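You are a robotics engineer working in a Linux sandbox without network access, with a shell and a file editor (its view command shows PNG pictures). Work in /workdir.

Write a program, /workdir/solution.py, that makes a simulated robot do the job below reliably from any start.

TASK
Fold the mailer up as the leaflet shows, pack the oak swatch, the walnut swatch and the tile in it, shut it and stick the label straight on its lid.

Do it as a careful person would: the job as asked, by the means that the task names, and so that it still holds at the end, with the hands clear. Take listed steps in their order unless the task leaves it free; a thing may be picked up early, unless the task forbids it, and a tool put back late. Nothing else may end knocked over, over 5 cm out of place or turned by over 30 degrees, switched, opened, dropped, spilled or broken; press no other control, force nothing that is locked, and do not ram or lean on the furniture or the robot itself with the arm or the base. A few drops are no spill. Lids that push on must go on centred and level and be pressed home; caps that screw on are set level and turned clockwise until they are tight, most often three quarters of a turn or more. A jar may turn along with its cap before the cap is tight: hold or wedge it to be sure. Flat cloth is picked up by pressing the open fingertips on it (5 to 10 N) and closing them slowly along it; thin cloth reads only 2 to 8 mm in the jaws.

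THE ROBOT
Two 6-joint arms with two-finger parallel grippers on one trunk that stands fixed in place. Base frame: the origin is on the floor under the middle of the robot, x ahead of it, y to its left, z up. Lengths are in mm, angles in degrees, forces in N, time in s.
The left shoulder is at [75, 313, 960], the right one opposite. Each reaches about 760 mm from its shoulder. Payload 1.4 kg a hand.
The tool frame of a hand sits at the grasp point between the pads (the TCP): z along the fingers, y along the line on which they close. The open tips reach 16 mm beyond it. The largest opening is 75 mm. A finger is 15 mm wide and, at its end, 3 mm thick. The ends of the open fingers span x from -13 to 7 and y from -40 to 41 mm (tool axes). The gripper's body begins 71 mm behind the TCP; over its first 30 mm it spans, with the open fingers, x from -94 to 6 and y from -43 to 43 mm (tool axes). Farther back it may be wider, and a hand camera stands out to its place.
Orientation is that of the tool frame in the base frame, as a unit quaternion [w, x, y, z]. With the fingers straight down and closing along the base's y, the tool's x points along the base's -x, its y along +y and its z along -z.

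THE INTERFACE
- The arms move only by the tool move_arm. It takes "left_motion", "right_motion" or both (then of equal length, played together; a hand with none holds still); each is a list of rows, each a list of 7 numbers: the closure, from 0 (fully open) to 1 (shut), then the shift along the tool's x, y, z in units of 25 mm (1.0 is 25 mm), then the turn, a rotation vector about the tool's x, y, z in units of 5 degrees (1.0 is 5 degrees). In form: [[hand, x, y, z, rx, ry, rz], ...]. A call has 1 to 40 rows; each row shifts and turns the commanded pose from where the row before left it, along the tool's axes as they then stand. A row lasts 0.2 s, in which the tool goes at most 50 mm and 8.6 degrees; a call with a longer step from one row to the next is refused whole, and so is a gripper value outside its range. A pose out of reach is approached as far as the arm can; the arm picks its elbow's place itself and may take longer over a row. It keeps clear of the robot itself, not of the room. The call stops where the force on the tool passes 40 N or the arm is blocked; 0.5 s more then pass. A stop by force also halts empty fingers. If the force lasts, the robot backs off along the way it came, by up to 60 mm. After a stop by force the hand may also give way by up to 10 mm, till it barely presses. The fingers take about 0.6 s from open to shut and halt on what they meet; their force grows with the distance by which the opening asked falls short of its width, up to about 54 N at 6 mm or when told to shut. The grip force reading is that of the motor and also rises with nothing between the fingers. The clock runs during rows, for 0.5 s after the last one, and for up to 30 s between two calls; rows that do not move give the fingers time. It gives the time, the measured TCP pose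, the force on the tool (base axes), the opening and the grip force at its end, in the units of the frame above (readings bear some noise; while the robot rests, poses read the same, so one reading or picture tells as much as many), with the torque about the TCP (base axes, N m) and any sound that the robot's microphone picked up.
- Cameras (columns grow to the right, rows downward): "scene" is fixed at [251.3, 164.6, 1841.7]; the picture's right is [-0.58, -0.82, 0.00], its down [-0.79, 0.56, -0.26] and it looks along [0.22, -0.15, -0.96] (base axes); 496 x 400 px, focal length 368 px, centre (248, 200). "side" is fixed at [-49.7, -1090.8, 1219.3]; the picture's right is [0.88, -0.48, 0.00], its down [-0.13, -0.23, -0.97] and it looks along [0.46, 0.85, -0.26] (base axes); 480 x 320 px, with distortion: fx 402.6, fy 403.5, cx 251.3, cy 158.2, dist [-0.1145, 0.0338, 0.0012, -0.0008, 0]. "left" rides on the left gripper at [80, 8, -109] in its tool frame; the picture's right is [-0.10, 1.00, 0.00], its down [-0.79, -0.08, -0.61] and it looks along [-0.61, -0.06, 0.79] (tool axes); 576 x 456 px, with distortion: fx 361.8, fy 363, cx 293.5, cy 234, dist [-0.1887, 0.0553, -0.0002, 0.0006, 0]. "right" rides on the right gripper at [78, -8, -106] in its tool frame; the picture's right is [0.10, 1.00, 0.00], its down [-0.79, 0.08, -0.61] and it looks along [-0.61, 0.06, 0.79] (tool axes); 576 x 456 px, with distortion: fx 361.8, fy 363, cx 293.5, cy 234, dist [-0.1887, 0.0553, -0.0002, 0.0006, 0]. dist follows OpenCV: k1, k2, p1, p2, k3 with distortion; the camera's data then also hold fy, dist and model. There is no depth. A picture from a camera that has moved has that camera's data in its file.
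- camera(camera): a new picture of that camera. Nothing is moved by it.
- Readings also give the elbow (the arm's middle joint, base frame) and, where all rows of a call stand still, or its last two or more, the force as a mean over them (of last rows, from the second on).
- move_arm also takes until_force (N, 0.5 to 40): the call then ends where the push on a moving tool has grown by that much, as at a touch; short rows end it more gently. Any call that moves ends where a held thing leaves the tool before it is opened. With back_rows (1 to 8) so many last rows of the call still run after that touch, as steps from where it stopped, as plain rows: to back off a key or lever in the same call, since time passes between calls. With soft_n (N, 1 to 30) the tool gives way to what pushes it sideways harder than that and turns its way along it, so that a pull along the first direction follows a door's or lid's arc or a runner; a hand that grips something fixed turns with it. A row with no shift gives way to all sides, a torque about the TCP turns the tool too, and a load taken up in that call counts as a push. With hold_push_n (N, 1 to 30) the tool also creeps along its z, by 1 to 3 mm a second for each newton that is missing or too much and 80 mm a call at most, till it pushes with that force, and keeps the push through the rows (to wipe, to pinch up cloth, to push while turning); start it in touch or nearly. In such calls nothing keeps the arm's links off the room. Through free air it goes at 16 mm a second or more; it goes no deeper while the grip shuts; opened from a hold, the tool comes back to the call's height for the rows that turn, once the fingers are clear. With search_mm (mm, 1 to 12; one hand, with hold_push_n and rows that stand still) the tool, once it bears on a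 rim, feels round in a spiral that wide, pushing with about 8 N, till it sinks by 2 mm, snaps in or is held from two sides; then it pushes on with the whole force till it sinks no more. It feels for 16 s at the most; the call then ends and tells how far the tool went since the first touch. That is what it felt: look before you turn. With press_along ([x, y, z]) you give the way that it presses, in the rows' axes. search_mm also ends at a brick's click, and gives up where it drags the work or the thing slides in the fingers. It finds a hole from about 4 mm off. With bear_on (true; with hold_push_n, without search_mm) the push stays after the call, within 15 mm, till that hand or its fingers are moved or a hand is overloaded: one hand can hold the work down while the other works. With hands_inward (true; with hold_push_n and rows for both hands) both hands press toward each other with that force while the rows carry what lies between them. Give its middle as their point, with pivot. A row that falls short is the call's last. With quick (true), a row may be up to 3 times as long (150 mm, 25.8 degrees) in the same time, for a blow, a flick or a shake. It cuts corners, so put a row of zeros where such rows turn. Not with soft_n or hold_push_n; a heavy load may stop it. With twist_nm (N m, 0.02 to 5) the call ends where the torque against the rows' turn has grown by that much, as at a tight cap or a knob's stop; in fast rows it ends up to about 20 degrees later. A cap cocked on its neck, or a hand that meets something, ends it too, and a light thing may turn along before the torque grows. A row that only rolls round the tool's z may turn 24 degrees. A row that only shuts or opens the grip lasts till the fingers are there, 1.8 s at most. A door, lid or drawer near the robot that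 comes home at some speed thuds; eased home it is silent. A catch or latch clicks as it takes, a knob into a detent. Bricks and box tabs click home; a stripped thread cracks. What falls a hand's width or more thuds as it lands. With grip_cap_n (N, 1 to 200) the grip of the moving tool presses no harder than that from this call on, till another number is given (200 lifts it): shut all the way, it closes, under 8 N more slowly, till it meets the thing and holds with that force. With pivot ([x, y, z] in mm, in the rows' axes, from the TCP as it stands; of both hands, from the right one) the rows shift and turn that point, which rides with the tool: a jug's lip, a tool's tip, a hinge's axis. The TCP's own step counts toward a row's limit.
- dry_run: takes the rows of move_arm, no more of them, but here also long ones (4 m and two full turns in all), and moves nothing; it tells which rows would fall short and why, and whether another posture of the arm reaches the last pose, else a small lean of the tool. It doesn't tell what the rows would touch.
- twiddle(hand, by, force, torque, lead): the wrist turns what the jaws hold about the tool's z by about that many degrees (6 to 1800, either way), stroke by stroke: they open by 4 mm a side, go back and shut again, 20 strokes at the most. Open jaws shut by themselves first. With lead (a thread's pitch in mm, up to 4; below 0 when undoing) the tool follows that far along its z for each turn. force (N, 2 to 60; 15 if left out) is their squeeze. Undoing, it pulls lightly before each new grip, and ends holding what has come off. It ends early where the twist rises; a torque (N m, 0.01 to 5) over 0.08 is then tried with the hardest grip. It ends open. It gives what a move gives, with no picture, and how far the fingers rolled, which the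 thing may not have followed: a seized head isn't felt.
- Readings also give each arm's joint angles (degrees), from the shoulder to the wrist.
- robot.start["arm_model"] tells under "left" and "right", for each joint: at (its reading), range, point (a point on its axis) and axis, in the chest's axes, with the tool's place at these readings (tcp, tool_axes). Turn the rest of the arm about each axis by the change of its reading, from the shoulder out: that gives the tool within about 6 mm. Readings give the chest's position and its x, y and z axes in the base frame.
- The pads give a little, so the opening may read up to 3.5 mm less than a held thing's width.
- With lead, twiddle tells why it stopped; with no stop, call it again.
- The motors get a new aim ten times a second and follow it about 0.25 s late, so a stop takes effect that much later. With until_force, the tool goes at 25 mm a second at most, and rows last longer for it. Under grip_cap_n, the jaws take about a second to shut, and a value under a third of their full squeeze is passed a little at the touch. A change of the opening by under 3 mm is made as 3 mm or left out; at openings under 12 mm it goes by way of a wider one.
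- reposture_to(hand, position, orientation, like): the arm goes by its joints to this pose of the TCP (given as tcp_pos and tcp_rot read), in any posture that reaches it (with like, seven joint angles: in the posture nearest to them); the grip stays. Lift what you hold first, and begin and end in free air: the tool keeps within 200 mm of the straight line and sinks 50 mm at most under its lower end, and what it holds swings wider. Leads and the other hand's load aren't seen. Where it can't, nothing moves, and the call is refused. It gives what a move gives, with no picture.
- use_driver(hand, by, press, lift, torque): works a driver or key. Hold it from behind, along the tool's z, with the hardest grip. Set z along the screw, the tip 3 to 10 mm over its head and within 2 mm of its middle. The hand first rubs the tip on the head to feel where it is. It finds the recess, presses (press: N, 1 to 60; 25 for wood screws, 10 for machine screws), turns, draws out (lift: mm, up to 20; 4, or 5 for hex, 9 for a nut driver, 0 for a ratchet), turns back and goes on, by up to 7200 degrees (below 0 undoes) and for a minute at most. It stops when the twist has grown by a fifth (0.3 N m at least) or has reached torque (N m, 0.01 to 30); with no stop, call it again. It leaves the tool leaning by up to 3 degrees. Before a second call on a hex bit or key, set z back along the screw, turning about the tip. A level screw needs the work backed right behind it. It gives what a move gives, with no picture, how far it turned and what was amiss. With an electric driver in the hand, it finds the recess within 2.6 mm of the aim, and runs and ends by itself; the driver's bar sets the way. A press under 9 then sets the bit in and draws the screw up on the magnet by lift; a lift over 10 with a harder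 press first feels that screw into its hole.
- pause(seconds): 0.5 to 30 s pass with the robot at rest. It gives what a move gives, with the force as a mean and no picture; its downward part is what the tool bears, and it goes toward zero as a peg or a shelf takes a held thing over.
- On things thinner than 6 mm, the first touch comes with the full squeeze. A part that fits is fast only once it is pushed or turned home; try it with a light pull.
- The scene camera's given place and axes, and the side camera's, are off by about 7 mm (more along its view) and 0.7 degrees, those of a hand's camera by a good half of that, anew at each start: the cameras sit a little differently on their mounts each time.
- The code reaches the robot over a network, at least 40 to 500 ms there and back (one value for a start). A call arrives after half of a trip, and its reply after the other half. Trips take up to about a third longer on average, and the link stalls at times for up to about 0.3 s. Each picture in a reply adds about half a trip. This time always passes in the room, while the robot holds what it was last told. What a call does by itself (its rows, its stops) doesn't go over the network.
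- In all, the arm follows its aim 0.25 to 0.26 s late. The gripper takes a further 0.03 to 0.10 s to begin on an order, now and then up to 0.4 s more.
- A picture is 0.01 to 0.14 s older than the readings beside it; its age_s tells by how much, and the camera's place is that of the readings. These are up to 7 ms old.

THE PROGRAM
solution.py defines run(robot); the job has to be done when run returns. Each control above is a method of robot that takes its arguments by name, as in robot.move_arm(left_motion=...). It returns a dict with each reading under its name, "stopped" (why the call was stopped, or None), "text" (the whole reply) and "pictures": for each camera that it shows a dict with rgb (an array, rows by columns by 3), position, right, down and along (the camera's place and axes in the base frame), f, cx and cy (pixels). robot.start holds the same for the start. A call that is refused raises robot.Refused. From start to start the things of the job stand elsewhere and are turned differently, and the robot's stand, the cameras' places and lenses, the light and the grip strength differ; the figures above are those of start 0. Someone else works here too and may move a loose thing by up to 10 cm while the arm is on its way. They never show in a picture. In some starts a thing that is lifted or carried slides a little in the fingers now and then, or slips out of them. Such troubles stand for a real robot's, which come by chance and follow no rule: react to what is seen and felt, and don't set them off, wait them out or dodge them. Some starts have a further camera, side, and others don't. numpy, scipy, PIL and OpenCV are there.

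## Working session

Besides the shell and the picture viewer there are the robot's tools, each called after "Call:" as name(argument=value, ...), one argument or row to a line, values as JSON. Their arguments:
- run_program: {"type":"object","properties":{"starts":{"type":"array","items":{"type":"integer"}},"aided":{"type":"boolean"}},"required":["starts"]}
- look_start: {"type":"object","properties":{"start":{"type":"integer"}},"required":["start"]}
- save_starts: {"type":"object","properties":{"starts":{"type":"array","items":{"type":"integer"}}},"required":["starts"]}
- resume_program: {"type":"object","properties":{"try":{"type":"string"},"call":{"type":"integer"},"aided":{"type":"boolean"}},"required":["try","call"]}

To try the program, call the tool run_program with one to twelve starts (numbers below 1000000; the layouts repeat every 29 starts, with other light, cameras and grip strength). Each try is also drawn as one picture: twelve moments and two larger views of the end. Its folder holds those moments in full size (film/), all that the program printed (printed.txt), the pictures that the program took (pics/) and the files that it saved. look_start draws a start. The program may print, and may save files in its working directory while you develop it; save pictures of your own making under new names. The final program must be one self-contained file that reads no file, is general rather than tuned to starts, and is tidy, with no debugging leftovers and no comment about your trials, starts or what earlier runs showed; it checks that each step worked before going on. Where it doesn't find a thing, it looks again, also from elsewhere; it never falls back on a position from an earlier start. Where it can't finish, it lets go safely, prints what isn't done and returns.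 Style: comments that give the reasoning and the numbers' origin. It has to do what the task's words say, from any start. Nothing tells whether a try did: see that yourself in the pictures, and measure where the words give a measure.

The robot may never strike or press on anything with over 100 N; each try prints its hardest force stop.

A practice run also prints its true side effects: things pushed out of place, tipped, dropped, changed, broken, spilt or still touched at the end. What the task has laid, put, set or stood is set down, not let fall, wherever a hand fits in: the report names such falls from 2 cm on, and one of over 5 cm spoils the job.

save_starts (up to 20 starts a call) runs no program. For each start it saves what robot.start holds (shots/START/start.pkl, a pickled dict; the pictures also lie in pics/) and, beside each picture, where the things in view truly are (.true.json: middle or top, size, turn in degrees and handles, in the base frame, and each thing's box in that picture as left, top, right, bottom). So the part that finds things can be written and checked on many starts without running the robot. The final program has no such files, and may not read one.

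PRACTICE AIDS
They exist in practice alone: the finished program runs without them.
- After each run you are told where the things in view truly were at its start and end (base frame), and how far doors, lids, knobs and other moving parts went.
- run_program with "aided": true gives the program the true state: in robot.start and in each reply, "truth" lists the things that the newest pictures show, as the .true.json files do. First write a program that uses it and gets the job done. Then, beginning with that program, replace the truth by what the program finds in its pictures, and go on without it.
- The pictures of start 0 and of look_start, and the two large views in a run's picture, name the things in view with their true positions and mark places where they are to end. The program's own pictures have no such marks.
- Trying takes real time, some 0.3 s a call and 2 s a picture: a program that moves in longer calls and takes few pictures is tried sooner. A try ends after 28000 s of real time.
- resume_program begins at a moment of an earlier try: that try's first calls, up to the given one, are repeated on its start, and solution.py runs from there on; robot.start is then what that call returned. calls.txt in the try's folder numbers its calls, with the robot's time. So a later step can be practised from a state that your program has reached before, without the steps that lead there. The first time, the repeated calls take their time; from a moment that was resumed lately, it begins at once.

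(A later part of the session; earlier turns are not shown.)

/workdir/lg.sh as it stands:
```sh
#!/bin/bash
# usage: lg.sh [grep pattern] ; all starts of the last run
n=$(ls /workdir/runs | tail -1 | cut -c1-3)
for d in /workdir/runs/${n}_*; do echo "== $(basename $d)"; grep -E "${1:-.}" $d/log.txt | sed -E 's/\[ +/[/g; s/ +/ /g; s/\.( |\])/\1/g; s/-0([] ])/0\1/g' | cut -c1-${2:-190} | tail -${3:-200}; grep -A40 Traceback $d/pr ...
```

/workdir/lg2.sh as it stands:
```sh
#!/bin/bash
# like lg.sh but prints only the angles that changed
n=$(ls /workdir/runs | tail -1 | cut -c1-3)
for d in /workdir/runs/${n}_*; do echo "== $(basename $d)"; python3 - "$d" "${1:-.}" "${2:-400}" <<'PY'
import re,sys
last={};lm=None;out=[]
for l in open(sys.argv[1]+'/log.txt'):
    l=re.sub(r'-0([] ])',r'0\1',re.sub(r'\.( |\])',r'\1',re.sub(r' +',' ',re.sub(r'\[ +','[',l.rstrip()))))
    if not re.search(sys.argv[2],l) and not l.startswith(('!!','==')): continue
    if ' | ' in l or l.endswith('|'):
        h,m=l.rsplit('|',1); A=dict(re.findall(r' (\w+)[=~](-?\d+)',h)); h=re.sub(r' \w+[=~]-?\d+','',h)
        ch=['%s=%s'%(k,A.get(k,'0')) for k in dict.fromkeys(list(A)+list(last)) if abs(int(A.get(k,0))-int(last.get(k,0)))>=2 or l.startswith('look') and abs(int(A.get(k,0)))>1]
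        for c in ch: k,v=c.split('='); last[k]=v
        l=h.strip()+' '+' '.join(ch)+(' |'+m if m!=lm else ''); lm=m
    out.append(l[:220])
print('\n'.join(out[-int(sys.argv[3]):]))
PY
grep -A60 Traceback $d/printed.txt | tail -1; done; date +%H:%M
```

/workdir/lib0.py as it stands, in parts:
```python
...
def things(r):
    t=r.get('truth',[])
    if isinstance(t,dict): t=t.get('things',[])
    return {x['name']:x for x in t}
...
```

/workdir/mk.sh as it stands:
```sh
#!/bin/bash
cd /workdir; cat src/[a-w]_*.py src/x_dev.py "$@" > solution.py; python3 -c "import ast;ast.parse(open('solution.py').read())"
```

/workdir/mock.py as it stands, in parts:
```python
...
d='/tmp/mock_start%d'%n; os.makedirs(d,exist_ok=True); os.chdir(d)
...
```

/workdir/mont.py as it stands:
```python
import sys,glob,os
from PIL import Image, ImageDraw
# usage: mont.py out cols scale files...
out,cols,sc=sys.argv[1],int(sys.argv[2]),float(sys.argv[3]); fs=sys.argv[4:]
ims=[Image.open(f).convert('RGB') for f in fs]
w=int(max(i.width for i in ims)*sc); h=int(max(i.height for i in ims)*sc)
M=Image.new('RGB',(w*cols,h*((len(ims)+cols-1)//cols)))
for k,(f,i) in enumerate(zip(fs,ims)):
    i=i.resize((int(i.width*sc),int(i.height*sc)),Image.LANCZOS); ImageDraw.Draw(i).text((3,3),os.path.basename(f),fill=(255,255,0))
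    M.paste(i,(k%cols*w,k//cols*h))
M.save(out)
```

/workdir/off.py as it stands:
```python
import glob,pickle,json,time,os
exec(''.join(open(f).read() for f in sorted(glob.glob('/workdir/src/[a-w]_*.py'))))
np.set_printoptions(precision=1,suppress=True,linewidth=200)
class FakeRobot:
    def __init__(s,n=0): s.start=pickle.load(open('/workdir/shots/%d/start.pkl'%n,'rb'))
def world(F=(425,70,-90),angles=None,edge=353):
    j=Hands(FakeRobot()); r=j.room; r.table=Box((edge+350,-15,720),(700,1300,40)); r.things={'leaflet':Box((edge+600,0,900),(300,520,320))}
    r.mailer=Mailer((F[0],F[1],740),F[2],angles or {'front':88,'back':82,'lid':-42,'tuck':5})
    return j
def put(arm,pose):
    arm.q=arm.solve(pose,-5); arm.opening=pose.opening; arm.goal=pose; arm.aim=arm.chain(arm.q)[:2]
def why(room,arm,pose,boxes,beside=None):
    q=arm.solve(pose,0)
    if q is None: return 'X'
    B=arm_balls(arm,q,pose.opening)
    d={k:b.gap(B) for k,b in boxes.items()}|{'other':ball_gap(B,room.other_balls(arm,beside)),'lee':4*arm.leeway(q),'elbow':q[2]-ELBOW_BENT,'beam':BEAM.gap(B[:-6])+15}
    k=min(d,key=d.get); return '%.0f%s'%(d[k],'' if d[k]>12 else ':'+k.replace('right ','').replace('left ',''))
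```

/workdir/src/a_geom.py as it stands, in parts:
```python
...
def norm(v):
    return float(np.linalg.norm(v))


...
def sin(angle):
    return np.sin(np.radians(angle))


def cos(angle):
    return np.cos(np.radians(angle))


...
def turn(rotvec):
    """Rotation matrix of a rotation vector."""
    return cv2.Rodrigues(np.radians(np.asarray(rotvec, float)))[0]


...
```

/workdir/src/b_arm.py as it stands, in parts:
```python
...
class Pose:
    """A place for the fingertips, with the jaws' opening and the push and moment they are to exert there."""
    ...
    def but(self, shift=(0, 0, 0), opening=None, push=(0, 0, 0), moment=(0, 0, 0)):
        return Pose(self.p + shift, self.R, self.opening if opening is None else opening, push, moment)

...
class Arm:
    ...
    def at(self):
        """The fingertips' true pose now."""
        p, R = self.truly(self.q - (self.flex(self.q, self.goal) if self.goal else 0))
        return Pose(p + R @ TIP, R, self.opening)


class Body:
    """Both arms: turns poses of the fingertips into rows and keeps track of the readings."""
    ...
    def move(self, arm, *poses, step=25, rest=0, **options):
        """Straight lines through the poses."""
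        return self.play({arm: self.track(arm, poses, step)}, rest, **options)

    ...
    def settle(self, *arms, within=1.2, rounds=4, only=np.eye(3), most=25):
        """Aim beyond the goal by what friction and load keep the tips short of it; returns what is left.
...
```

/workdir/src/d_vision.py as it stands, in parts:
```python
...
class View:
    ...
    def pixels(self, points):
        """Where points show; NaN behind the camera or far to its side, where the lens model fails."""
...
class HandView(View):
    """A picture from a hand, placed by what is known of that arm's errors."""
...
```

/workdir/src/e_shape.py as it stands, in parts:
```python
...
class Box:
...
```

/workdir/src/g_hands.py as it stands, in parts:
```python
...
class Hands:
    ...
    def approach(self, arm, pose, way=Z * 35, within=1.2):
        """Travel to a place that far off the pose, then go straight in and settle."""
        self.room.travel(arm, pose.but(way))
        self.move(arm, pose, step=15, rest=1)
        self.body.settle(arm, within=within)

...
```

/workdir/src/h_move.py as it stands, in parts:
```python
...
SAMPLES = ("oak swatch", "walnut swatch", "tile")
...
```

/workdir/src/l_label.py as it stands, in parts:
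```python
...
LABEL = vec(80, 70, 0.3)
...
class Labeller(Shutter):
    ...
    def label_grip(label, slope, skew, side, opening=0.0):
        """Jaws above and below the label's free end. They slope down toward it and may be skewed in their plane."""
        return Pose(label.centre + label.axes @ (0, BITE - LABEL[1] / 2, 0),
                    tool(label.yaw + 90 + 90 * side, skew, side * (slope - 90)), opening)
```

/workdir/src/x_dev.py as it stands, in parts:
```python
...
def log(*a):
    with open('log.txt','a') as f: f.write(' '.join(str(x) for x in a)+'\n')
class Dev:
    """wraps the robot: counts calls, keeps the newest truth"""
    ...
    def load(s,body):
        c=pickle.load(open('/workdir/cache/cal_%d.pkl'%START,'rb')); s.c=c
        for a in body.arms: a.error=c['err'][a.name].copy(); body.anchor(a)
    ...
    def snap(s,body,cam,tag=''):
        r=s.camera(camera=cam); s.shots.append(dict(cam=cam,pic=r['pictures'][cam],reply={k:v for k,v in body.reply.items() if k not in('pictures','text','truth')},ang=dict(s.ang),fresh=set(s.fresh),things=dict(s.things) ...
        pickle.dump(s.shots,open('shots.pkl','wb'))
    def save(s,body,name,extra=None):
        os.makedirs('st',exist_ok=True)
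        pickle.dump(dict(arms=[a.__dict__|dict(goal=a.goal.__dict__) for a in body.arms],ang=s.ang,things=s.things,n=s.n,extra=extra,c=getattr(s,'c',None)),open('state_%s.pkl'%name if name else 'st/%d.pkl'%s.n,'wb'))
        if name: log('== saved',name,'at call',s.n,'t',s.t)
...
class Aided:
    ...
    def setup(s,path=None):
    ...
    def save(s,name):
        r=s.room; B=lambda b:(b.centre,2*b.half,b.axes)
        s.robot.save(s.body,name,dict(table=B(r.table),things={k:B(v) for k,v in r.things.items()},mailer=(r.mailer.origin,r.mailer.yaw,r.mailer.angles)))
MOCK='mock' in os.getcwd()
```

View /workdir/v/a.png

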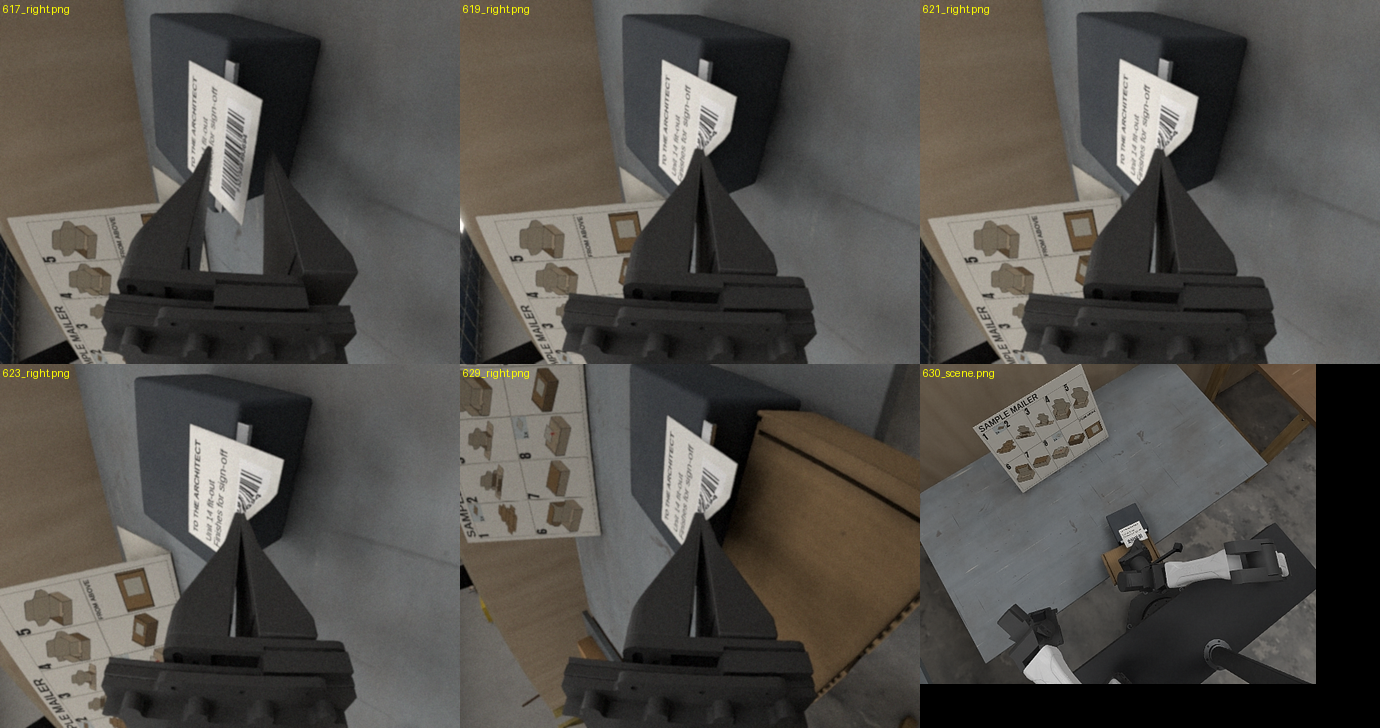

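```bash
cd /workdir && cat > t.py <<'E'
from off import *
from PIL import Image
S=pickle.load(open('runs/055_start0/shots.pkl','rb')); c=pickle.load(open('cache/cal_0.pkl','rb'))
def tomine(p):
    (o,y),(o2,y2)=c['true'],c['mine']; return o2+turn(Z*(y2-y))@(np.array(p,float)-o)
out=[]
for s in S[:3]:
    class Rb: start=s['reply']
    b=Body(Rb); R=b.right; R.error=c['err']['right']
    v=HandView(s['pic'],R); A=turn(Z*-105); C=tomine((642,-330,815))
    k=3; im=cv2.resize(v.rgb,None,fx=k,fy=k,interpolation=cv2.INTER_CUBIC)
    px=v.pixels([C+A@(x,y,0) for x,y in((40,35),(40,-35),(-40,-35),(-40,35),(40,-11),(-40,-11))])
    for p in px: cv2.circle(im,tuple(((p+.5)*k).astype(int).tolist()),4,(255,0,0),-1)
    out.append(im[150:950,600:1150])
Image.fromarray(np.hstack(out)).save('v/a.png')
E
python3 t.py
```

```text
(no output)
```

View /workdir/v/a.png

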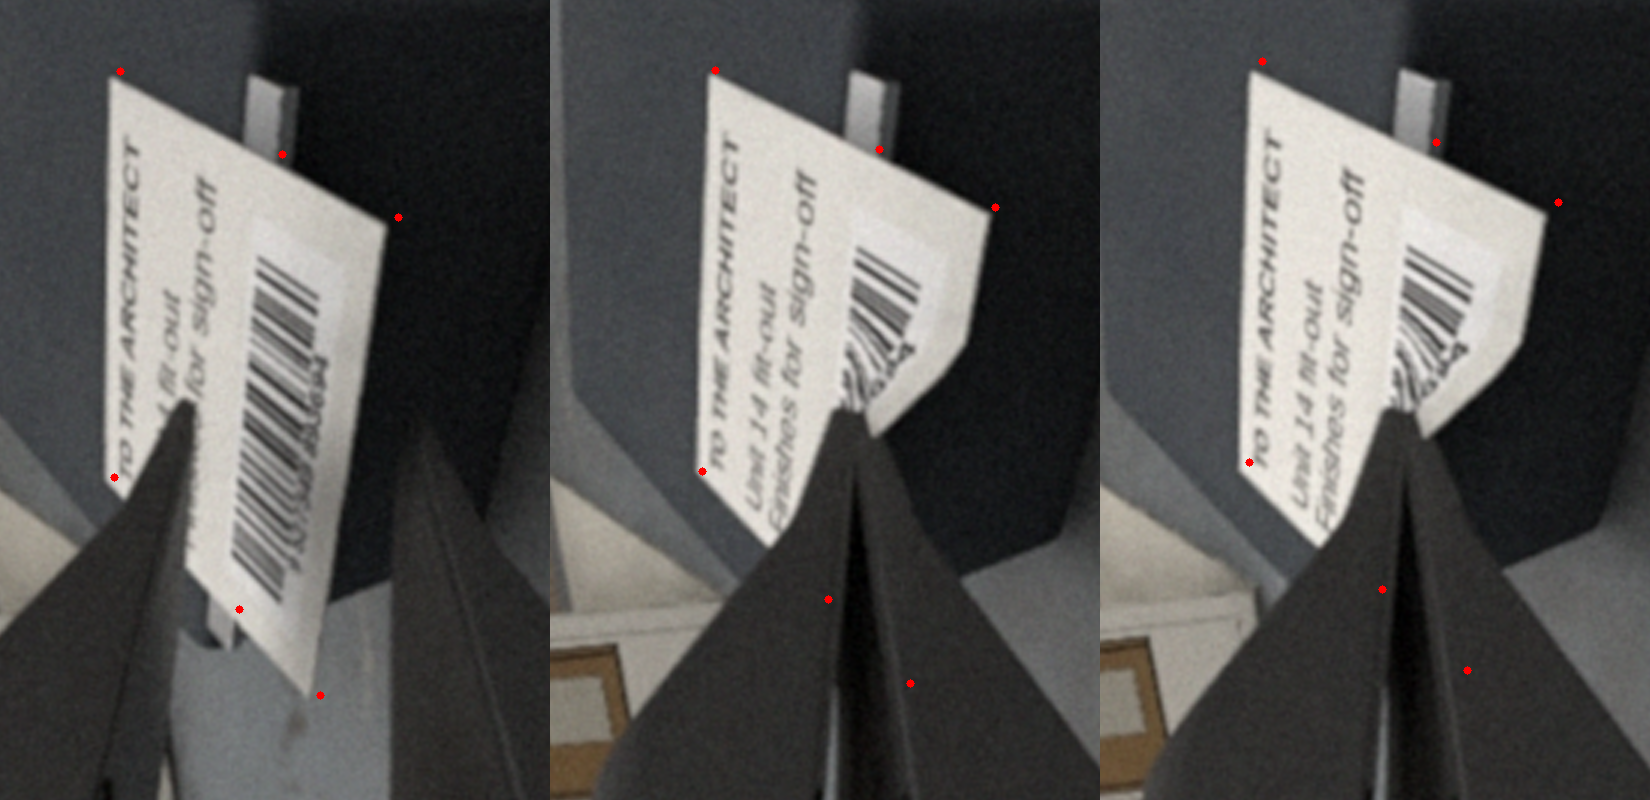

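```bash
cd /workdir && cat > e31.py <<'E'
class J(Aided,Labeller): pass
def run(robot):
    j=J(Dev(robot)); j.setup('053_start0/state_shut2.pkl'); L,R=j.body.arms; room=j.room; d=j.robot
    for n in SAMPLES: room.things.pop(n,0)
    def lab(tag):
        d.snap(j.body,'right'); x=d.things['label']; log('==',tag,x['centre'],x['yaw'],x['tilt'],x['foot_top_z'],'feeder',d.things.get('label feeder',{}).get('centre'))
    x=d.things['label']; label=Box(d.tomine(x['centre']),LABEL,turn(Z*x['yaw'])); A=label.axes
    G=j.label_grip(label,12,0,1,24).but(Z*2)
    j.approach(R,G.but(A@(0,-30,0)),A@(0,-15,25)); j.move(R,G,step=8,rest=1); j.body.settle(R,within=1)
    j.move(R,G.but(opening=0),rest=2); lab('gripped')
    for k in (10,20,30,45,70):
        j.move(R,G.but(A@(0,-k,k*.1),0),step=5,rest=1); lab('pull')
        if norm(R.at().p-R.goal.p)>32: break
    j.save('held')
E
./mk.sh e31.py && python3 mock.py runs/053_start0/state_shut2.pkl | tail -4
```

```text
mock ok, t=16
```

Call:
resume_program(
  try="053_start0",
  call=538,
  aided=true,
)

```text
start 0: the program ran to its end; ended at 1001 s after 21 calls; force stops 0; side effects: fs label is still touched; picture: runs/056_start0/film.png
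truly, at the start (base frame, mm): mailer middle [438.0, -3.0, 741.0], turned -88.0 degrees; oak swatch middle [640.0, 194.0, 748.0], turned 129.0 degrees; mailer inside top [442.0, -2.0, 743.0], turned -88.0 degrees; walnut swatch middle [683.0, 360.0, 748.0], turned 10.0 degrees; tile middle [446.0, 298.0, 748.0], turned 61.0 degrees; label middle [642.0, -330.0, 815.0], turned -105.0 degrees; mailer front wall middle [350.0, -5.0, 741.0], turned to -0.0 degrees (shut 90.0, open 0.0); mailer right front ear middle [355.0, -120.0, 741.0], turned to -0.0 degrees (shut 90.0, open 0.0); mailer left front ear middle [348.0, 110.0, 741.0], turned to -0.0 degrees (shut 90.0, open 0.0); mailer right outer wall middle [442.0, -127.0, 741.0], turned to -0.0 degrees (shut 90.0, open 0.0); mailer right wall top middle [443.0, -162.0, 741.0], turned to 0.0 degrees (shut 90.0, open 0.0); mailer right inner wall middle [444.0, -197.0, 741.0], turned to 0.0 degrees (shut 90.0, open 0.0); mailer left outer wall middle [434.0, 122.0, 741.0], turned to -0.0 degrees (shut 90.0, open 0.0); mailer back wall middle [526.0, 0.0, 741.0], turned to -0.0 degrees (shut 90.0, open 0.0); mailer right back ear middle [528.0, -115.0, 741.0], turned to 0.0 degrees (shut 90.0, open 0.0); mailer left wall top middle [433.0, 157.0, 741.0], turned to 0.0 degrees (shut 90.0, open 0.0)
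truly, at the end (base frame, mm): label middle [583.0, -314.0, 818.0], turned -104.0 degrees; label feeder middle [629.0, -325.0, 777.0], turned -104.0 degrees; mailer right wall top middle [415.0, -82.0, 805.0], turned to 84.6 degrees (shut 90.0, open 0.0); mailer right outer wall middle [414.0, -85.0, 773.0], turned to 89.6 degrees (shut 90.0, open 0.0); mailer right inner wall middle [415.0, -78.0, 774.0], turned to 94.7 degrees (shut 90.0, open 0.0); mailer right lid wing middle [416.0, -74.0, 779.0], turned to 90.3 degrees (shut 90.0, open 0.0); mailer right front ear middle [383.0, -80.0, 772.0], turned to 89.5 degrees (shut 90.0, open 0.0); mailer back wall middle [476.0, 4.0, 773.0], turned to 91.2 degrees (shut 90.0, open 0.0); mailer left wall top middle [427.0, 98.0, 804.0], turned to 91.9 degrees (shut 90.0, open 0.0); mailer lid middle [421.0, 8.0, 802.0], turned to 91.0 degrees (shut 90.0, open 0.0); mailer left outer wall middle [427.0, 101.0, 773.0], turned to 89.6 degrees (shut 90.0, open 0.0); mailer left inner wall middle [427.0, 94.0, 773.0], turned to 87.5 degrees (shut 90.0, open 0.0); mailer left lid wing middle [427.0, 90.0, 779.0], turned to 90.0 degrees (shut 90.0, open 0.0); mailer tuck flap middle [367.0, 12.0, 772.0], turned to 88.6 degrees (shut 90.0, open 0.0); mailer front wall middle [364.0, 12.0, 773.0], turned to 89.2 degrees (shut 90.0, open 0.0)
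truly, parts that move: mailer front wall turns from 90 (shut) to 0 (open) degrees: -0 at the start, -0 to 89.2 on the way, 89.2 at the end; mailer right front ear turns from 90 (shut) to 0 (open) degrees: -0 at the start, -0 to 89.5 on the way, 89.5 at the end; mailer left front ear turns from 90 (shut) to 0 (open) degrees: -0 at the start, -0 to -0 on the way, -0 at the end; mailer right outer wall turns from 90 (shut) to 0 (open) degrees: -0 at the start, -0 to 89.6 on the way, 89.6 at the end; mailer right wall top turns from 90 (shut) to 0 (open) degrees: 0 at the start, 0 to 84.6 on the way, 84.6 at the end; mailer right inner wall turns from 90 (shut) to 0 (open) degrees: 0 at the start, 0 to 94.7 on the way, 94.7 at the end; mailer left outer wall turns from 90 (shut) to 0 (open) degrees: -0 at the start, -0 to 89.6 on the way, 89.6 at the end; mailer back wall turns from 90 (shut) to 0 (open) degrees: -0 at the start, -0 to 91.2 on the way, 91.2 at the end
```

```bash
cd /workdir && ./lg2.sh . 30; python3 mont.py v/a.png 3 0.8 $(ls runs/056_start0/pics/*.png | tail -6)
```

```text
== 056_start0
#540 approach r [312 191 76] e[0 -2 -1] F[0 -2 3] o24 F=89 B=91 RFe=90 LFe=90 RBe=90 LBe=90 Ro=90 Lo=90 Rt=85 Lt=92 Ri=95 Li=88 lid=91 tuck=89 Rw=90 Lw=90 | 421 8 741 y-94 t0
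#542 settled r [313 194 77] e[0 1 0] F[0 0 2] o24 
#543 run r [318 221 78] e[0 -1 1] F[0 -2 1] o24 
#547 settled r [318 223 76] e[0 0 -1] F[0 1 0] o24 
#548 run r [318 223 78] e[0 0 1] F[0 0 0] o0 
== gripped [642.0, -330.0, 818.0] -105.0 0 [815.0, 821.0] feeder [688.0, -342.0, 777.0]
#550 run r [316 221 78] e[0 8 0] F[0 10 0] o0 
== pull [641.0, -330.0, 818.0] -104.0 0 [815.0, 821.0] feeder [687.0, -342.0, 777.0]
#552 run r [315 212 79] e[0 9 0] F[2 13 -2] o0 
== pull [632.0, -328.0, 818.0] -104.0 0 [815.0, 821.0] feeder [678.0, -339.0, 777.0]
#554 run r [312 202 78] e[0 9 -2] F[2 11 -1] o0 
== pull [622.0, -325.0, 818.0] -103.0 0 [815.0, 821.0] feeder [669.0, -336.0, 777.0]
#556 run r [310 186 78] e[0 8 -4] F[3 10 0] o0 
== pull [607.0, -321.0, 818.0] -104.0 0 [815.0, 821.0] feeder [653.0, -332.0, 777.0]
#558 run r [305 162 78] e[0 8 -6] F[2 12 0] o0 
== pull [583.0, -314.0, 818.0] -104.0 0 [815.0, 821.0] feeder [629.0, -325.0, 777.0]
== saved held at call 559 t 1000.9
02:58
```

View /workdir/v/a.png

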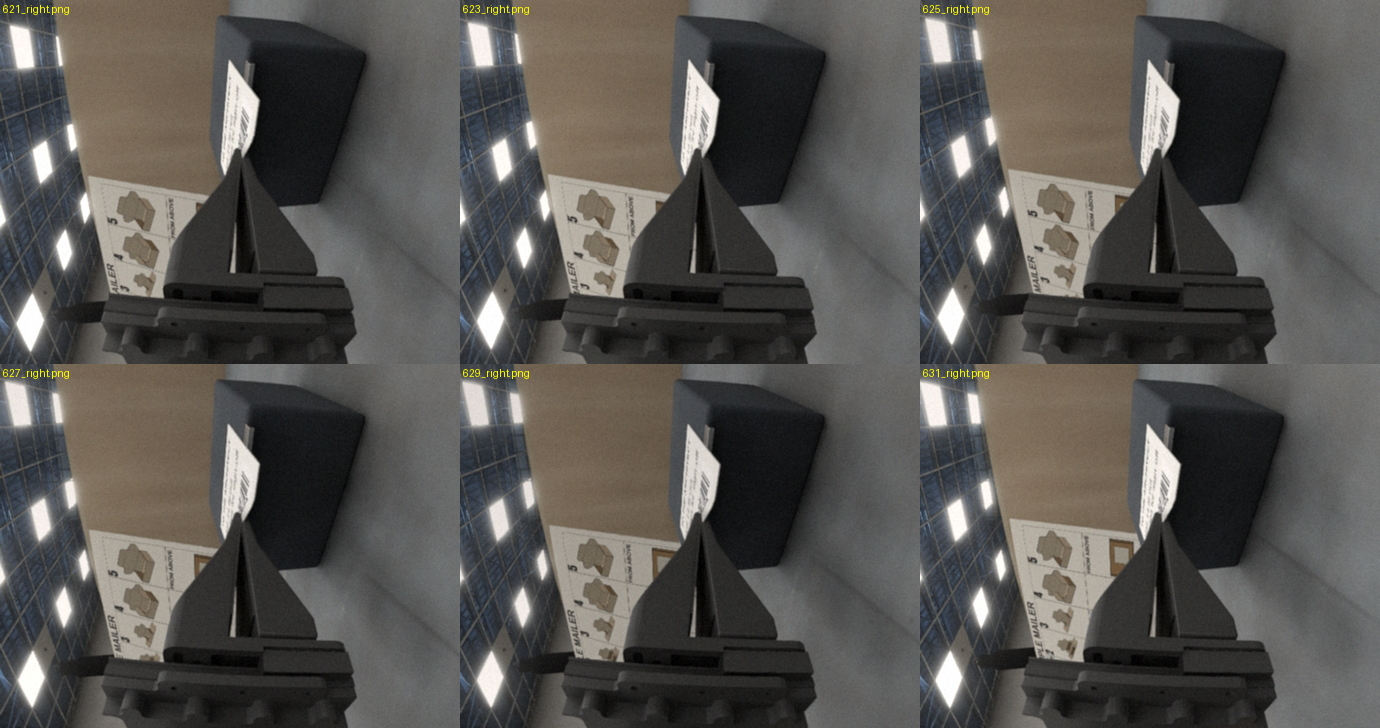

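```bash
cd /workdir && cat > e31.py <<'E'
class J(Aided,Labeller): pass
def run(robot):
    j=J(Dev(robot)); j.setup('053_start0/state_shut2.pkl'); L,R=j.body.arms; room=j.room; d=j.robot
    for n in SAMPLES: room.things.pop(n,0)
    def lab(tag):
        d.snap(j.body,'right'); x=d.things['label']; log('==',tag,x['centre'],x['yaw'],x['tilt'],x['foot_top_z'],'feeder',d.things.get('label feeder',{}).get('centre'))
    x=d.things['label']; label=Box(d.tomine(x['centre']),LABEL,turn(Z*x['yaw'])); A=label.axes
    G=j.label_grip(label,35,0,1,30).but(A@(0,-3,7))
    j.approach(R,G.but(A@(0,-30,0)),A@(0,-15,25)); j.move(R,G,step=8,rest=1); j.body.settle(R,within=1)
    j.move(R,G.but(opening=0),rest=2); lab('gripped')
    def at(y,z,slope): return Pose(label.centre+A@(0,y,z),j.label_grip(label,slope,0,1).R,0)
    for y,z,s in ((-17,14,55),(-8,19,55),(2,26,53),(14,34,50),(28,44,46),(42,56,42),(42,80,42)):
        j.move(R,at(y,z,s),step=4,rest=1); lab('pull')
        if norm(R.at().p-R.goal.p)>36: break
    j.save('held')
E
./mk.sh e31.py && python3 mock.py runs/053_start0/state_shut2.pkl | tail -4
```

```text
mock ok, t=20
```

Call:
resume_program(
  try="053_start0",
  call=538,
  aided=true,
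)

```text
start 0: the program ran to its end; ended at 998 s after 18 calls; force stops 0; side effects: fs label is still touched; picture: runs/057_start0/film.png
truly, at the start (base frame, mm): mailer middle [438.0, -3.0, 741.0], turned -88.0 degrees; oak swatch middle [640.0, 194.0, 748.0], turned 129.0 degrees; mailer inside top [442.0, -2.0, 743.0], turned -88.0 degrees; walnut swatch middle [683.0, 360.0, 748.0], turned 10.0 degrees; tile middle [446.0, 298.0, 748.0], turned 61.0 degrees; label middle [642.0, -330.0, 815.0], turned -105.0 degrees; mailer front wall middle [350.0, -5.0, 741.0], turned to -0.0 degrees (shut 90.0, open 0.0); mailer right front ear middle [355.0, -120.0, 741.0], turned to -0.0 degrees (shut 90.0, open 0.0); mailer left front ear middle [348.0, 110.0, 741.0], turned to -0.0 degrees (shut 90.0, open 0.0); mailer right outer wall middle [442.0, -127.0, 741.0], turned to -0.0 degrees (shut 90.0, open 0.0); mailer right wall top middle [443.0, -162.0, 741.0], turned to 0.0 degrees (shut 90.0, open 0.0); mailer right inner wall middle [444.0, -197.0, 741.0], turned to 0.0 degrees (shut 90.0, open 0.0); mailer left outer wall middle [434.0, 122.0, 741.0], turned to -0.0 degrees (shut 90.0, open 0.0); mailer back wall middle [526.0, 0.0, 741.0], turned to -0.0 degrees (shut 90.0, open 0.0); mailer right back ear middle [528.0, -115.0, 741.0], turned to 0.0 degrees (shut 90.0, open 0.0); mailer left wall top middle [433.0, 157.0, 741.0], turned to 0.0 degrees (shut 90.0, open 0.0)
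truly, at the end (base frame, mm): mailer middle [421.0, 8.0, 741.0], turned -94.0 degrees; label middle [642.0, -330.0, 825.0], turned -105.0 degrees; label feeder middle [688.0, -342.0, 777.0], turned -105.0 degrees; mailer right wall top middle [415.0, -82.0, 805.0], turned to 84.6 degrees (shut 90.0, open 0.0); mailer right outer wall middle [414.0, -85.0, 773.0], turned to 89.6 degrees (shut 90.0, open 0.0); mailer right inner wall middle [415.0, -78.0, 774.0], turned to 94.7 degrees (shut 90.0, open 0.0); mailer right lid wing middle [416.0, -74.0, 779.0], turned to 90.3 degrees (shut 90.0, open 0.0); mailer left wall top middle [427.0, 98.0, 804.0], turned to 91.9 degrees (shut 90.0, open 0.0); mailer right front ear middle [383.0, -80.0, 772.0], turned to 89.5 degrees (shut 90.0, open 0.0); mailer left outer wall middle [427.0, 101.0, 773.0], turned to 89.6 degrees (shut 90.0, open 0.0); mailer left inner wall middle [427.0, 94.0, 773.0], turned to 87.5 degrees (shut 90.0, open 0.0); mailer left lid wing middle [427.0, 90.0, 779.0], turned to 90.0 degrees (shut 90.0, open 0.0); mailer back wall middle [476.0, 4.0, 773.0], turned to 91.2 degrees (shut 90.0, open 0.0); mailer lid middle [421.0, 8.0, 802.0], turned to 91.0 degrees (shut 90.0, open 0.0); mailer front wall middle [364.0, 12.0, 773.0], turned to 89.2 degrees (shut 90.0, open 0.0); mailer tuck flap middle [367.0, 12.0, 772.0], turned to 88.6 degrees (shut 90.0, open 0.0)
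truly, parts that move: mailer front wall turns from 90 (shut) to 0 (open) degrees: -0 at the start, -0 to 89.2 on the way, 89.2 at the end; mailer right front ear turns from 90 (shut) to 0 (open) degrees: -0 at the start, -0 to 89.5 on the way, 89.5 at the end; mailer left front ear turns from 90 (shut) to 0 (open) degrees: -0 at the start, -0 to -0 on the way, -0 at the end; mailer right outer wall turns from 90 (shut) to 0 (open) degrees: -0 at the start, -0 to 89.6 on the way, 89.6 at the end; mailer right wall top turns from 90 (shut) to 0 (open) degrees: 0 at the start, 0 to 84.6 on the way, 84.6 at the end; mailer right inner wall turns from 90 (shut) to 0 (open) degrees: 0 at the start, 0 to 94.7 on the way, 94.7 at the end; mailer left outer wall turns from 90 (shut) to 0 (open) degrees: -0 at the start, -0 to 89.6 on the way, 89.6 at the end; mailer back wall turns from 90 (shut) to 0 (open) degrees: -0 at the start, -0 to 91.2 on the way, 91.2 at the end
```

```bash
cd /workdir && ./lg2.sh . 17; cat > crop.py <<'E'
import sys,numpy as np,cv2
out,cols,k,x0,y0,x1,y1=sys.argv[1],int(sys.argv[2]),float(sys.argv[3]),*map(int,sys.argv[4:8])
T=[cv2.resize(cv2.imread(f)[y0:y1,x0:x1],None,fx=k,fy=k,interpolation=cv2.INTER_CUBIC) for f in sys.argv[8:]]
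for t,f in zip(T,sys.argv[8:]): cv2.putText(t,f.split('/')[-1][:-4],(2,12),0,.4,(0,255,255))
while len(T)%cols: T.append(T[0]*0)
cv2.imwrite(out,np.vstack([np.hstack(T[i:i+cols]) for i in range(0,len(T),cols)]))
E
python3 crop.py v/a.png 4 1.3 170 0 420 280 $(ls runs/057_start0/pics/*.png | tail -8)
```

```text
== 057_start0
#540 approach r [313 187 80] e[1 -3 -2] F[0 -6 2] o30 F=89 B=91 RFe=90 LFe=90 RBe=90 LBe=90 Ro=90 Lo=90 Rt=85 Lt=92 Ri=95 Li=88 lid=91 tuck=89 Rw=90 Lw=90 | 421 8 741 y-94 t0
#541 settled r [312 190 83] e[0 0 1] F[0 -2 0] o30 
#542 run r [317 222 83] e[0 3 1] F[0 -1 0] o30 
#546 settled r [317 219 80] e[-1 -1 -2] F[-1 1 -1] o30 
#547 run r [318 220 84] e[1 1 2] F[1 1 0] o0 
== gripped [642.0, -330.0, 822.0] -105.0 0 [815.0, 829.0] feeder [688.0, -342.0, 777.0]
#549 run r [321 223 88] e[2 -4 -1] F[-1 -2 0] o0 
== pull [642.0, -330.0, 825.0] -105.0 0 [815.0, 835.0] feeder [688.0, -342.0, 777.0]
#551 run r [321 225 90] e[0 -11 -4] F[1 -10 2] o0 
== pull [642.0, -330.0, 825.0] -105.0 0 [815.0, 835.0] feeder [688.0, -342.0, 777.0]
#553 run r [320 225 90] e[-2 -21 -11] F[1 -5 2] o0 
== pull [642.0, -330.0, 825.0] -105.0 0 [815.0, 836.0] feeder [688.0, -342.0, 777.0]
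#555 run r [322 226 90] e[-3 -32 -19] F[-1 -7 4] o0 
== pull [642.0, -330.0, 825.0] -105.0 0 [815.0, 836.0] feeder [688.0, -342.0, 777.0]
== saved held at call 556 t 997.4
02:59
```

View /workdir/v/a.png

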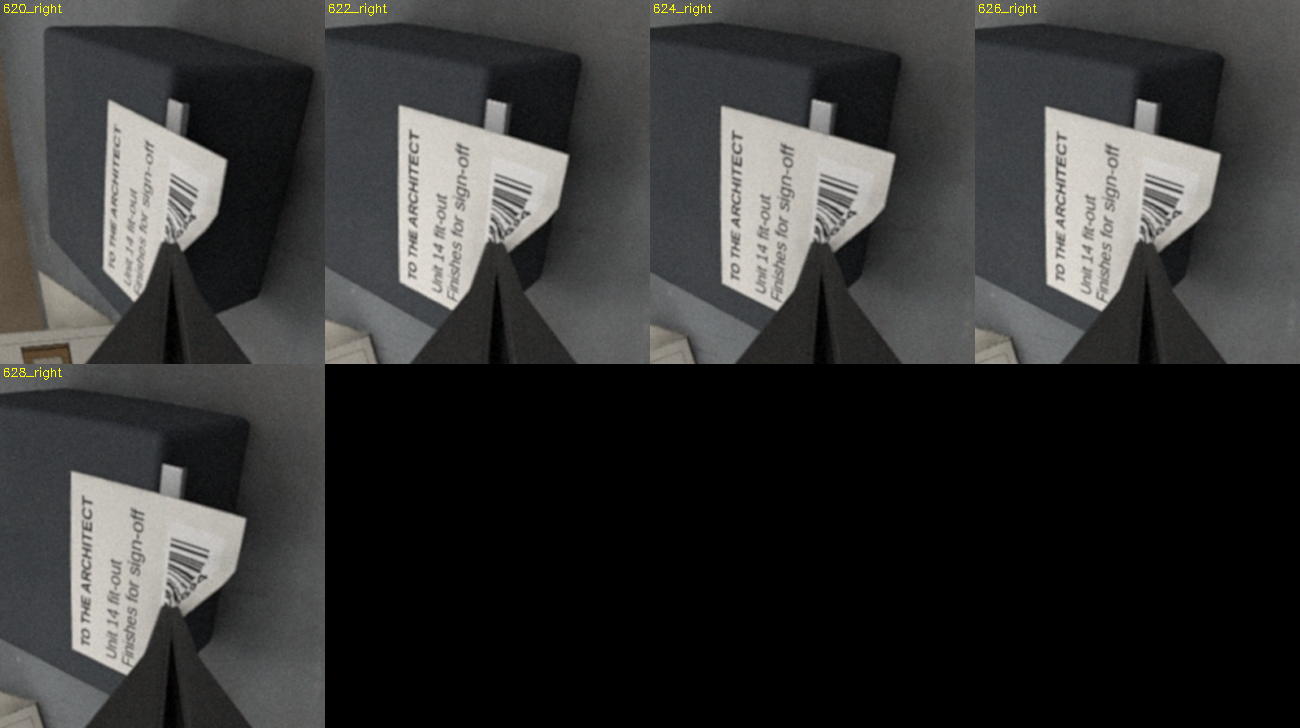

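```bash
cd /workdir && cat > e32.py <<'E'
class J(Aided,Labeller): pass
def run(robot):
    j=J(Dev(robot)); j.setup('056_start0/state_held.pkl'); L,R=j.body.arms; room=j.room; d=j.robot
    def lab(tag):
        d.snap(j.body,'right'); x=d.things['label']; log('==',tag,x['centre'],x['yaw'],x['tilt'],x['foot_top_z'],'feeder',d.things.get('label feeder',{}).get('centre'))
    x=d.things['label']; label=Box(d.tomine((*x['centre'][:2],815)),LABEL,turn(Z*x['yaw'])); A=label.axes
    R.trim=np.zeros(6)
    def at(slope,r=14,pull=0,y=-8):
        w=A@(0,-cos(slope),sin(slope)); return Pose(label.centre+A@(0,y,0)+r*w,j.label_grip(label,slope,0,1).R,0,pull*w)
    j.move(R,at(12),rest=1)
    for s in (30,45,60,72,84,96):
        j.move(R,at(s,pull=3),step=4,rest=1); lab('slope %d'%s)
    for p in (6,9):
        j.move(R,at(96,pull=p),step=4,rest=1); lab('pull %d'%p)
    j.save('held')
E
./mk.sh e32.py && python3 mock.py runs/056_start0/state_held.pkl | tail -4
```

```text
  File "/workdir/solution.py", line 282, in track
    raise Trouble("the %s hand can't reach %s" % (arm.name, np.round(pose.p)))
<run_path>.Trouble: the right hand can't reach [ 579. -320.  833.]
```

```bash
cd /workdir && sed -i 's/    R.trim=np.zeros(6)/    j.move(R,R.goal.but(A@(0,-60,-7)),step=6,rest=1); lab("drag"); x=d.things["label"]; label=Box(d.tomine((*x["centre"][:2],815))+MOCK*A@(0,-60,0),LABEL,turn(Z*x["yaw"])); A=label.axes; R.trim=np.zeros(6)/' e32.py && ./mk.sh e32.py && python3 mock.py runs/056_start0/state_held.pkl | tail -4
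```

```text
  File "/workdir/solution.py", line 282, in track
    raise Trouble("the %s hand can't reach %s" % (arm.name, np.round(pose.p)))
<run_path>.Trouble: the right hand can't reach [ 509. -302.  822.]
tail: cannot open 'log.txt' for reading: No such file or directory
grep: log.txt: No such file or directory
```

```bash
cd /workdir && cat > e32.py <<'E'
class J(Aided,Labeller): pass
def run(robot):
    j=J(Dev(robot)); j.setup('056_start0/state_held.pkl'); L,R=j.body.arms; room=j.room; d=j.robot
    def lab(tag):
        d.snap(j.body,'right'); x=d.things['label']; log('==',tag,x['centre'],x['yaw'],x['tilt'],x['foot_top_z'],'feeder',d.things.get('label feeder',{}).get('centre'))
    x=d.things['label']; label=Box(d.tomine((*x['centre'][:2],815)),LABEL,turn(Z*x['yaw'])); A=label.axes
    R.trim=np.zeros(6)
    def at(slope,r=14,pull=0,y=-8):
        w=A@(0,-cos(slope),sin(slope)); return Pose(label.centre+A@(0,y,0)+r*w,j.label_grip(label,slope,0,1).R,0,pull*w)
    j.move(R,at(12),rest=1)
    for s in (30,45):
        j.move(R,at(s,pull=2),step=4,rest=1); lab('slope %d'%s)
    j.move(R,at(45,y=-110),step=6,rest=1); lab("drag"); x=d.things["label"]; label=Box(d.tomine((*x["centre"][:2],815))+MOCK*A@(0,-95,0),LABEL,turn(Z*x["yaw"])); A=label.axes
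    for s in (45,60,72,84,96):
        j.move(R,at(s,pull=3),step=4,rest=1); lab('slope %d'%s)
    for p in (6,9):
        j.move(R,at(96,pull=p),step=4,rest=1); lab('pull %d'%p)
    j.save('held')
E
./mk.sh e32.py && python3 mock.py runs/056_start0/state_held.pkl | tail -4
```

```text
mock ok, t=18
```

Call:
resume_program(
  try="056_start0",
  call=559,
  aided=true,
)

```text
start 0: the program ran to its end; ended at 1019 s after 21 calls; force stops 0; side effects: fs label is still touched; picture: runs/058_start0/film.png
truly, at the start (base frame, mm): mailer middle [438.0, -3.0, 741.0], turned -88.0 degrees; oak swatch middle [640.0, 194.0, 748.0], turned 129.0 degrees; mailer inside top [442.0, -2.0, 743.0], turned -88.0 degrees; walnut swatch middle [683.0, 360.0, 748.0], turned 10.0 degrees; tile middle [446.0, 298.0, 748.0], turned 61.0 degrees; label middle [642.0, -330.0, 815.0], turned -105.0 degrees; mailer front wall middle [350.0, -5.0, 741.0], turned to -0.0 degrees (shut 90.0, open 0.0); mailer right front ear middle [355.0, -120.0, 741.0], turned to -0.0 degrees (shut 90.0, open 0.0); mailer left front ear middle [348.0, 110.0, 741.0], turned to -0.0 degrees (shut 90.0, open 0.0); mailer right outer wall middle [442.0, -127.0, 741.0], turned to -0.0 degrees (shut 90.0, open 0.0); mailer right wall top middle [443.0, -162.0, 741.0], turned to 0.0 degrees (shut 90.0, open 0.0); mailer right inner wall middle [444.0, -197.0, 741.0], turned to 0.0 degrees (shut 90.0, open 0.0); mailer left outer wall middle [434.0, 122.0, 741.0], turned to -0.0 degrees (shut 90.0, open 0.0); mailer back wall middle [526.0, 0.0, 741.0], turned to -0.0 degrees (shut 90.0, open 0.0); mailer right back ear middle [528.0, -115.0, 741.0], turned to 0.0 degrees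 (shut 90.0, open 0.0); mailer left wall top middle [433.0, 157.0, 741.0], turned to 0.0 degrees (shut 90.0, open 0.0)
truly, at the end (base frame, mm): label middle [498.0, -293.0, 827.0], turned -102.0 degrees; label feeder middle [545.0, -302.0, 777.0], turned -102.0 degrees; mailer right wall top middle [415.0, -82.0, 805.0], turned to 84.6 degrees (shut 90.0, open 0.0); mailer right outer wall middle [414.0, -85.0, 773.0], turned to 89.6 degrees (shut 90.0, open 0.0); mailer right inner wall middle [415.0, -78.0, 774.0], turned to 94.7 degrees (shut 90.0, open 0.0); mailer right lid wing middle [416.0, -74.0, 779.0], turned to 90.3 degrees (shut 90.0, open 0.0); mailer right front ear middle [383.0, -80.0, 772.0], turned to 89.5 degrees (shut 90.0, open 0.0); mailer back wall middle [476.0, 4.0, 773.0], turned to 91.2 degrees (shut 90.0, open 0.0); mailer lid middle [421.0, 8.0, 802.0], turned to 91.0 degrees (shut 90.0, open 0.0); mailer left wall top middle [427.0, 98.0, 804.0], turned to 91.9 degrees (shut 90.0, open 0.0); mailer tuck flap middle [367.0, 12.0, 772.0], turned to 88.6 degrees (shut 90.0, open 0.0); mailer front wall middle [364.0, 12.0, 773.0], turned to 89.2 degrees (shut 90.0, open 0.0); mailer left outer wall middle [427.0, 101.0, 773.0], turned to 89.6 degrees (shut 90.0, open 0.0); mailer left inner wall middle [427.0, 94.0, 773.0], turned to 87.5 degrees (shut 90.0, open 0.0); mailer left lid wing middle [427.0, 90.0, 779.0], turned to 90.0 degrees (shut 90.0, open 0.0)
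truly, parts that move: mailer front wall turns from 90 (shut) to 0 (open) degrees: -0 at the start, -0 to 89.2 on the way, 89.2 at the end; mailer right front ear turns from 90 (shut) to 0 (open) degrees: -0 at the start, -0 to 89.5 on the way, 89.5 at the end; mailer left front ear turns from 90 (shut) to 0 (open) degrees: -0 at the start, -0 to -0 on the way, -0 at the end; mailer right outer wall turns from 90 (shut) to 0 (open) degrees: -0 at the start, -0 to 89.6 on the way, 89.6 at the end; mailer right wall top turns from 90 (shut) to 0 (open) degrees: 0 at the start, 0 to 84.6 on the way, 84.6 at the end; mailer right inner wall turns from 90 (shut) to 0 (open) degrees: 0 at the start, 0 to 94.7 on the way, 94.7 at the end; mailer left outer wall turns from 90 (shut) to 0 (open) degrees: -0 at the start, -0 to 89.6 on the way, 89.6 at the end; mailer back wall turns from 90 (shut) to 0 (open) degrees: -0 at the start, -0 to 91.2 on the way, 91.2 at the end
```

```bash
cd /workdir && ./lg2.sh . 22; python3 crop.py v/a.png 5 1.1 170 0 420 280 $(ls runs/058_start0/pics/*.png | tail -10)
```

```text
== 058_start0
#560 run r [306 162 76] e[0 -1 -2] F[1 -2 2] o0 F=89 B=91 RFe=90 LFe=90 RBe=90 LBe=90 Ro=90 Lo=90 Rt=85 Lt=92 Ri=95 Li=88 lid=91 tuck=89 Rw=90 Lw=90 | 421 8 741 y-94 t0
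#561 run r [306 163 81] e[0 -2 -1] F[1 0 1] o0 
== slope 30 [583.0, -314.0, 821.0] -104.0 0 [815.0, 827.0] feeder [629.0, -325.0, 777.0]
#563 run r [308 164 83] e[1 -3 -2] F[0 -3 -1] o0 
== slope 45 [583.0, -314.0, 824.0] -104.0 0 [815.0, 832.0] feeder [629.0, -325.0, 777.0]
#565 run r [291 77 84] e[1 12 -1] F[0 11 -7] o0 
== drag [498.0, -293.0, 823.0] -102.0 0 [815.0, 832.0] feeder [545.0, -302.0, 777.0]
#567 run r [294 78 83] e[1 -2 -2] F[-1 -2 -1] o0 
== slope 45 [498.0, -293.0, 824.0] -102.0 0 [815.0, 832.0] feeder [545.0, -302.0, 777.0]
#569 run r [294 80 86] e[1 -3 -1] F[1 1 -4] o0 
== slope 60 [498.0, -293.0, 825.0] -102.0 0 [815.0, 836.0] feeder [545.0, -302.0, 777.0]
#571 run r [294 83 88] e[0 -3 -1] F[0 -1 -2] o0 
== slope 72 [498.0, -293.0, 826.0] -102.0 0 [815.0, 838.0] feeder [545.0, -302.0, 777.0]
#573 run r [294 85 89] e[1 -4 0] F[1 -2 -2] o0 
== slope 84 [498.0, -293.0, 827.0] -102.0 0 [815.0, 839.0] feeder [545.0, -302.0, 777.0]
#575 run r [295 88 90] e[1 -4 2] F[-1 -4 -2] o0 
== slope 96 [498.0, -293.0, 827.0] -102.0 0 [815.0, 839.0] feeder [545.0, -302.0, 777.0]
#577 run r [295 87 91] e[1 -4 2] F[0 -4 -2] o0 
== pull 6 [498.0, -293.0, 827.0] -102.0 0 [815.0, 839.0] feeder [545.0, -302.0, 777.0]
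#579 run r [294 87 92] e[0 -4 3] F[-1 1 -3] o0 
== pull 9 [498.0, -293.0, 827.0] -102.0 0 [815.0, 839.0] feeder [545.0, -302.0, 777.0]
== saved held at call 580 t 1019.2
03:01
```

View /workdir/v/a.png

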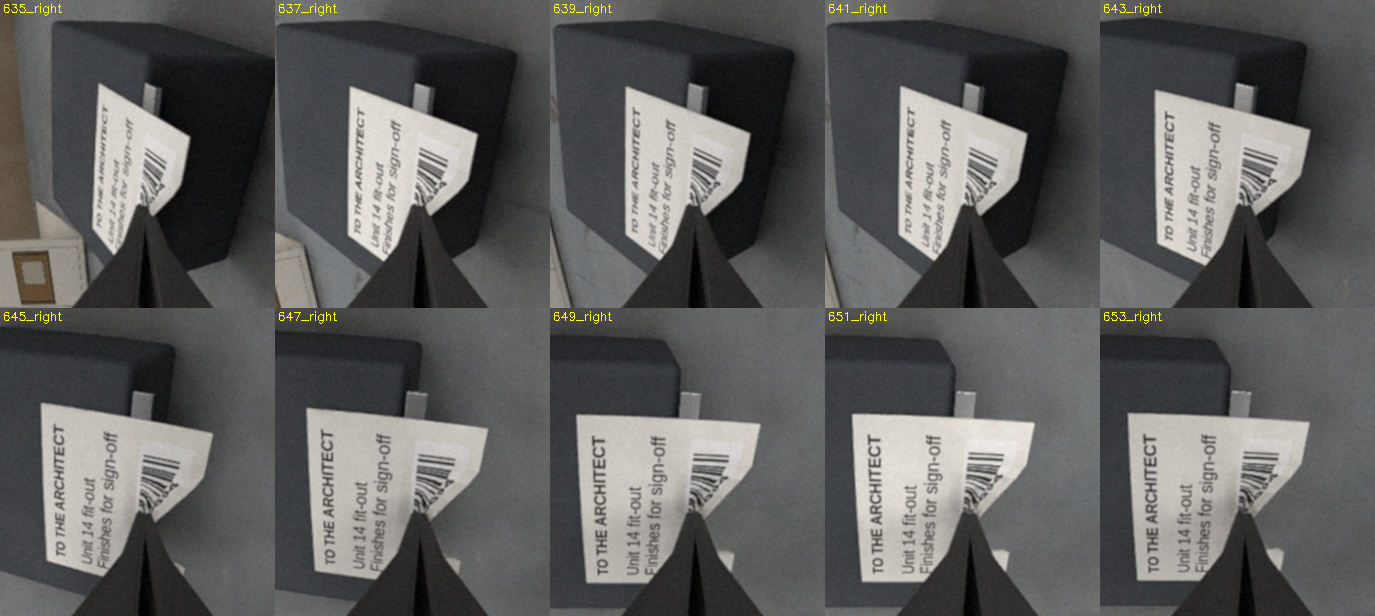

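```bash
cd /workdir && cat > e33.py <<'E'
class J(Aided,Labeller): pass
def run(robot):
    j=J(Dev(robot)); j.setup('058_start0/state_held.pkl'); L,R=j.body.arms; room=j.room; d=j.robot
    def lab(tag):
        d.snap(j.body,'right'); x=d.things['label']; log('==',tag,x['centre'],x['yaw'],x['tilt'],x['foot_top_z'],'feeder',d.things.get('label feeder',{}).get('centre'))
    x=d.things['label']; label=Box(d.tomine((*x['centre'][:2],815)),LABEL,turn(Z*x['yaw'])); A=label.axes
    R.trim=np.zeros(6)
    def at(slope,r=14,pull=0,y=-11,x=0,o=0):
        w=A@(0,-cos(slope),sin(slope)); return Pose(label.centre+A@(x,y,0)+r*w,j.label_grip(label,slope,0,1).R,o,pull*w)
    j.move(R,at(96),at(75),at(55),at(35),rest=1,step=4)
    j.move(R,at(35,o=24),rest=2); lab('open')
    j.move(R,at(35,o=24).but(A@(0,-30,-5)),rest=1,step=5); lab('away')
    G=at(35,x=31,o=30)
    j.move(R,G.but(A@(0,-30,0))); j.body.settle(R);  j.move(R,G,step=8,rest=1); j.body.settle(R,within=1.5)
    j.move(R,G.but(opening=0),rest=2); lab('gripped')
    for k in (10,20,35,50,70,90):
        j.move(R,G.but(A@(-k*.5,0,k),0),step=4,rest=1); lab('up %d'%k)
        if norm(R.at().p-R.goal.p)>45: break
    j.save('held')
E
./mk.sh e33.py && python3 mock.py runs/058_start0/state_held.pkl | tail -4
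```

```text
mock ok, t=22
```

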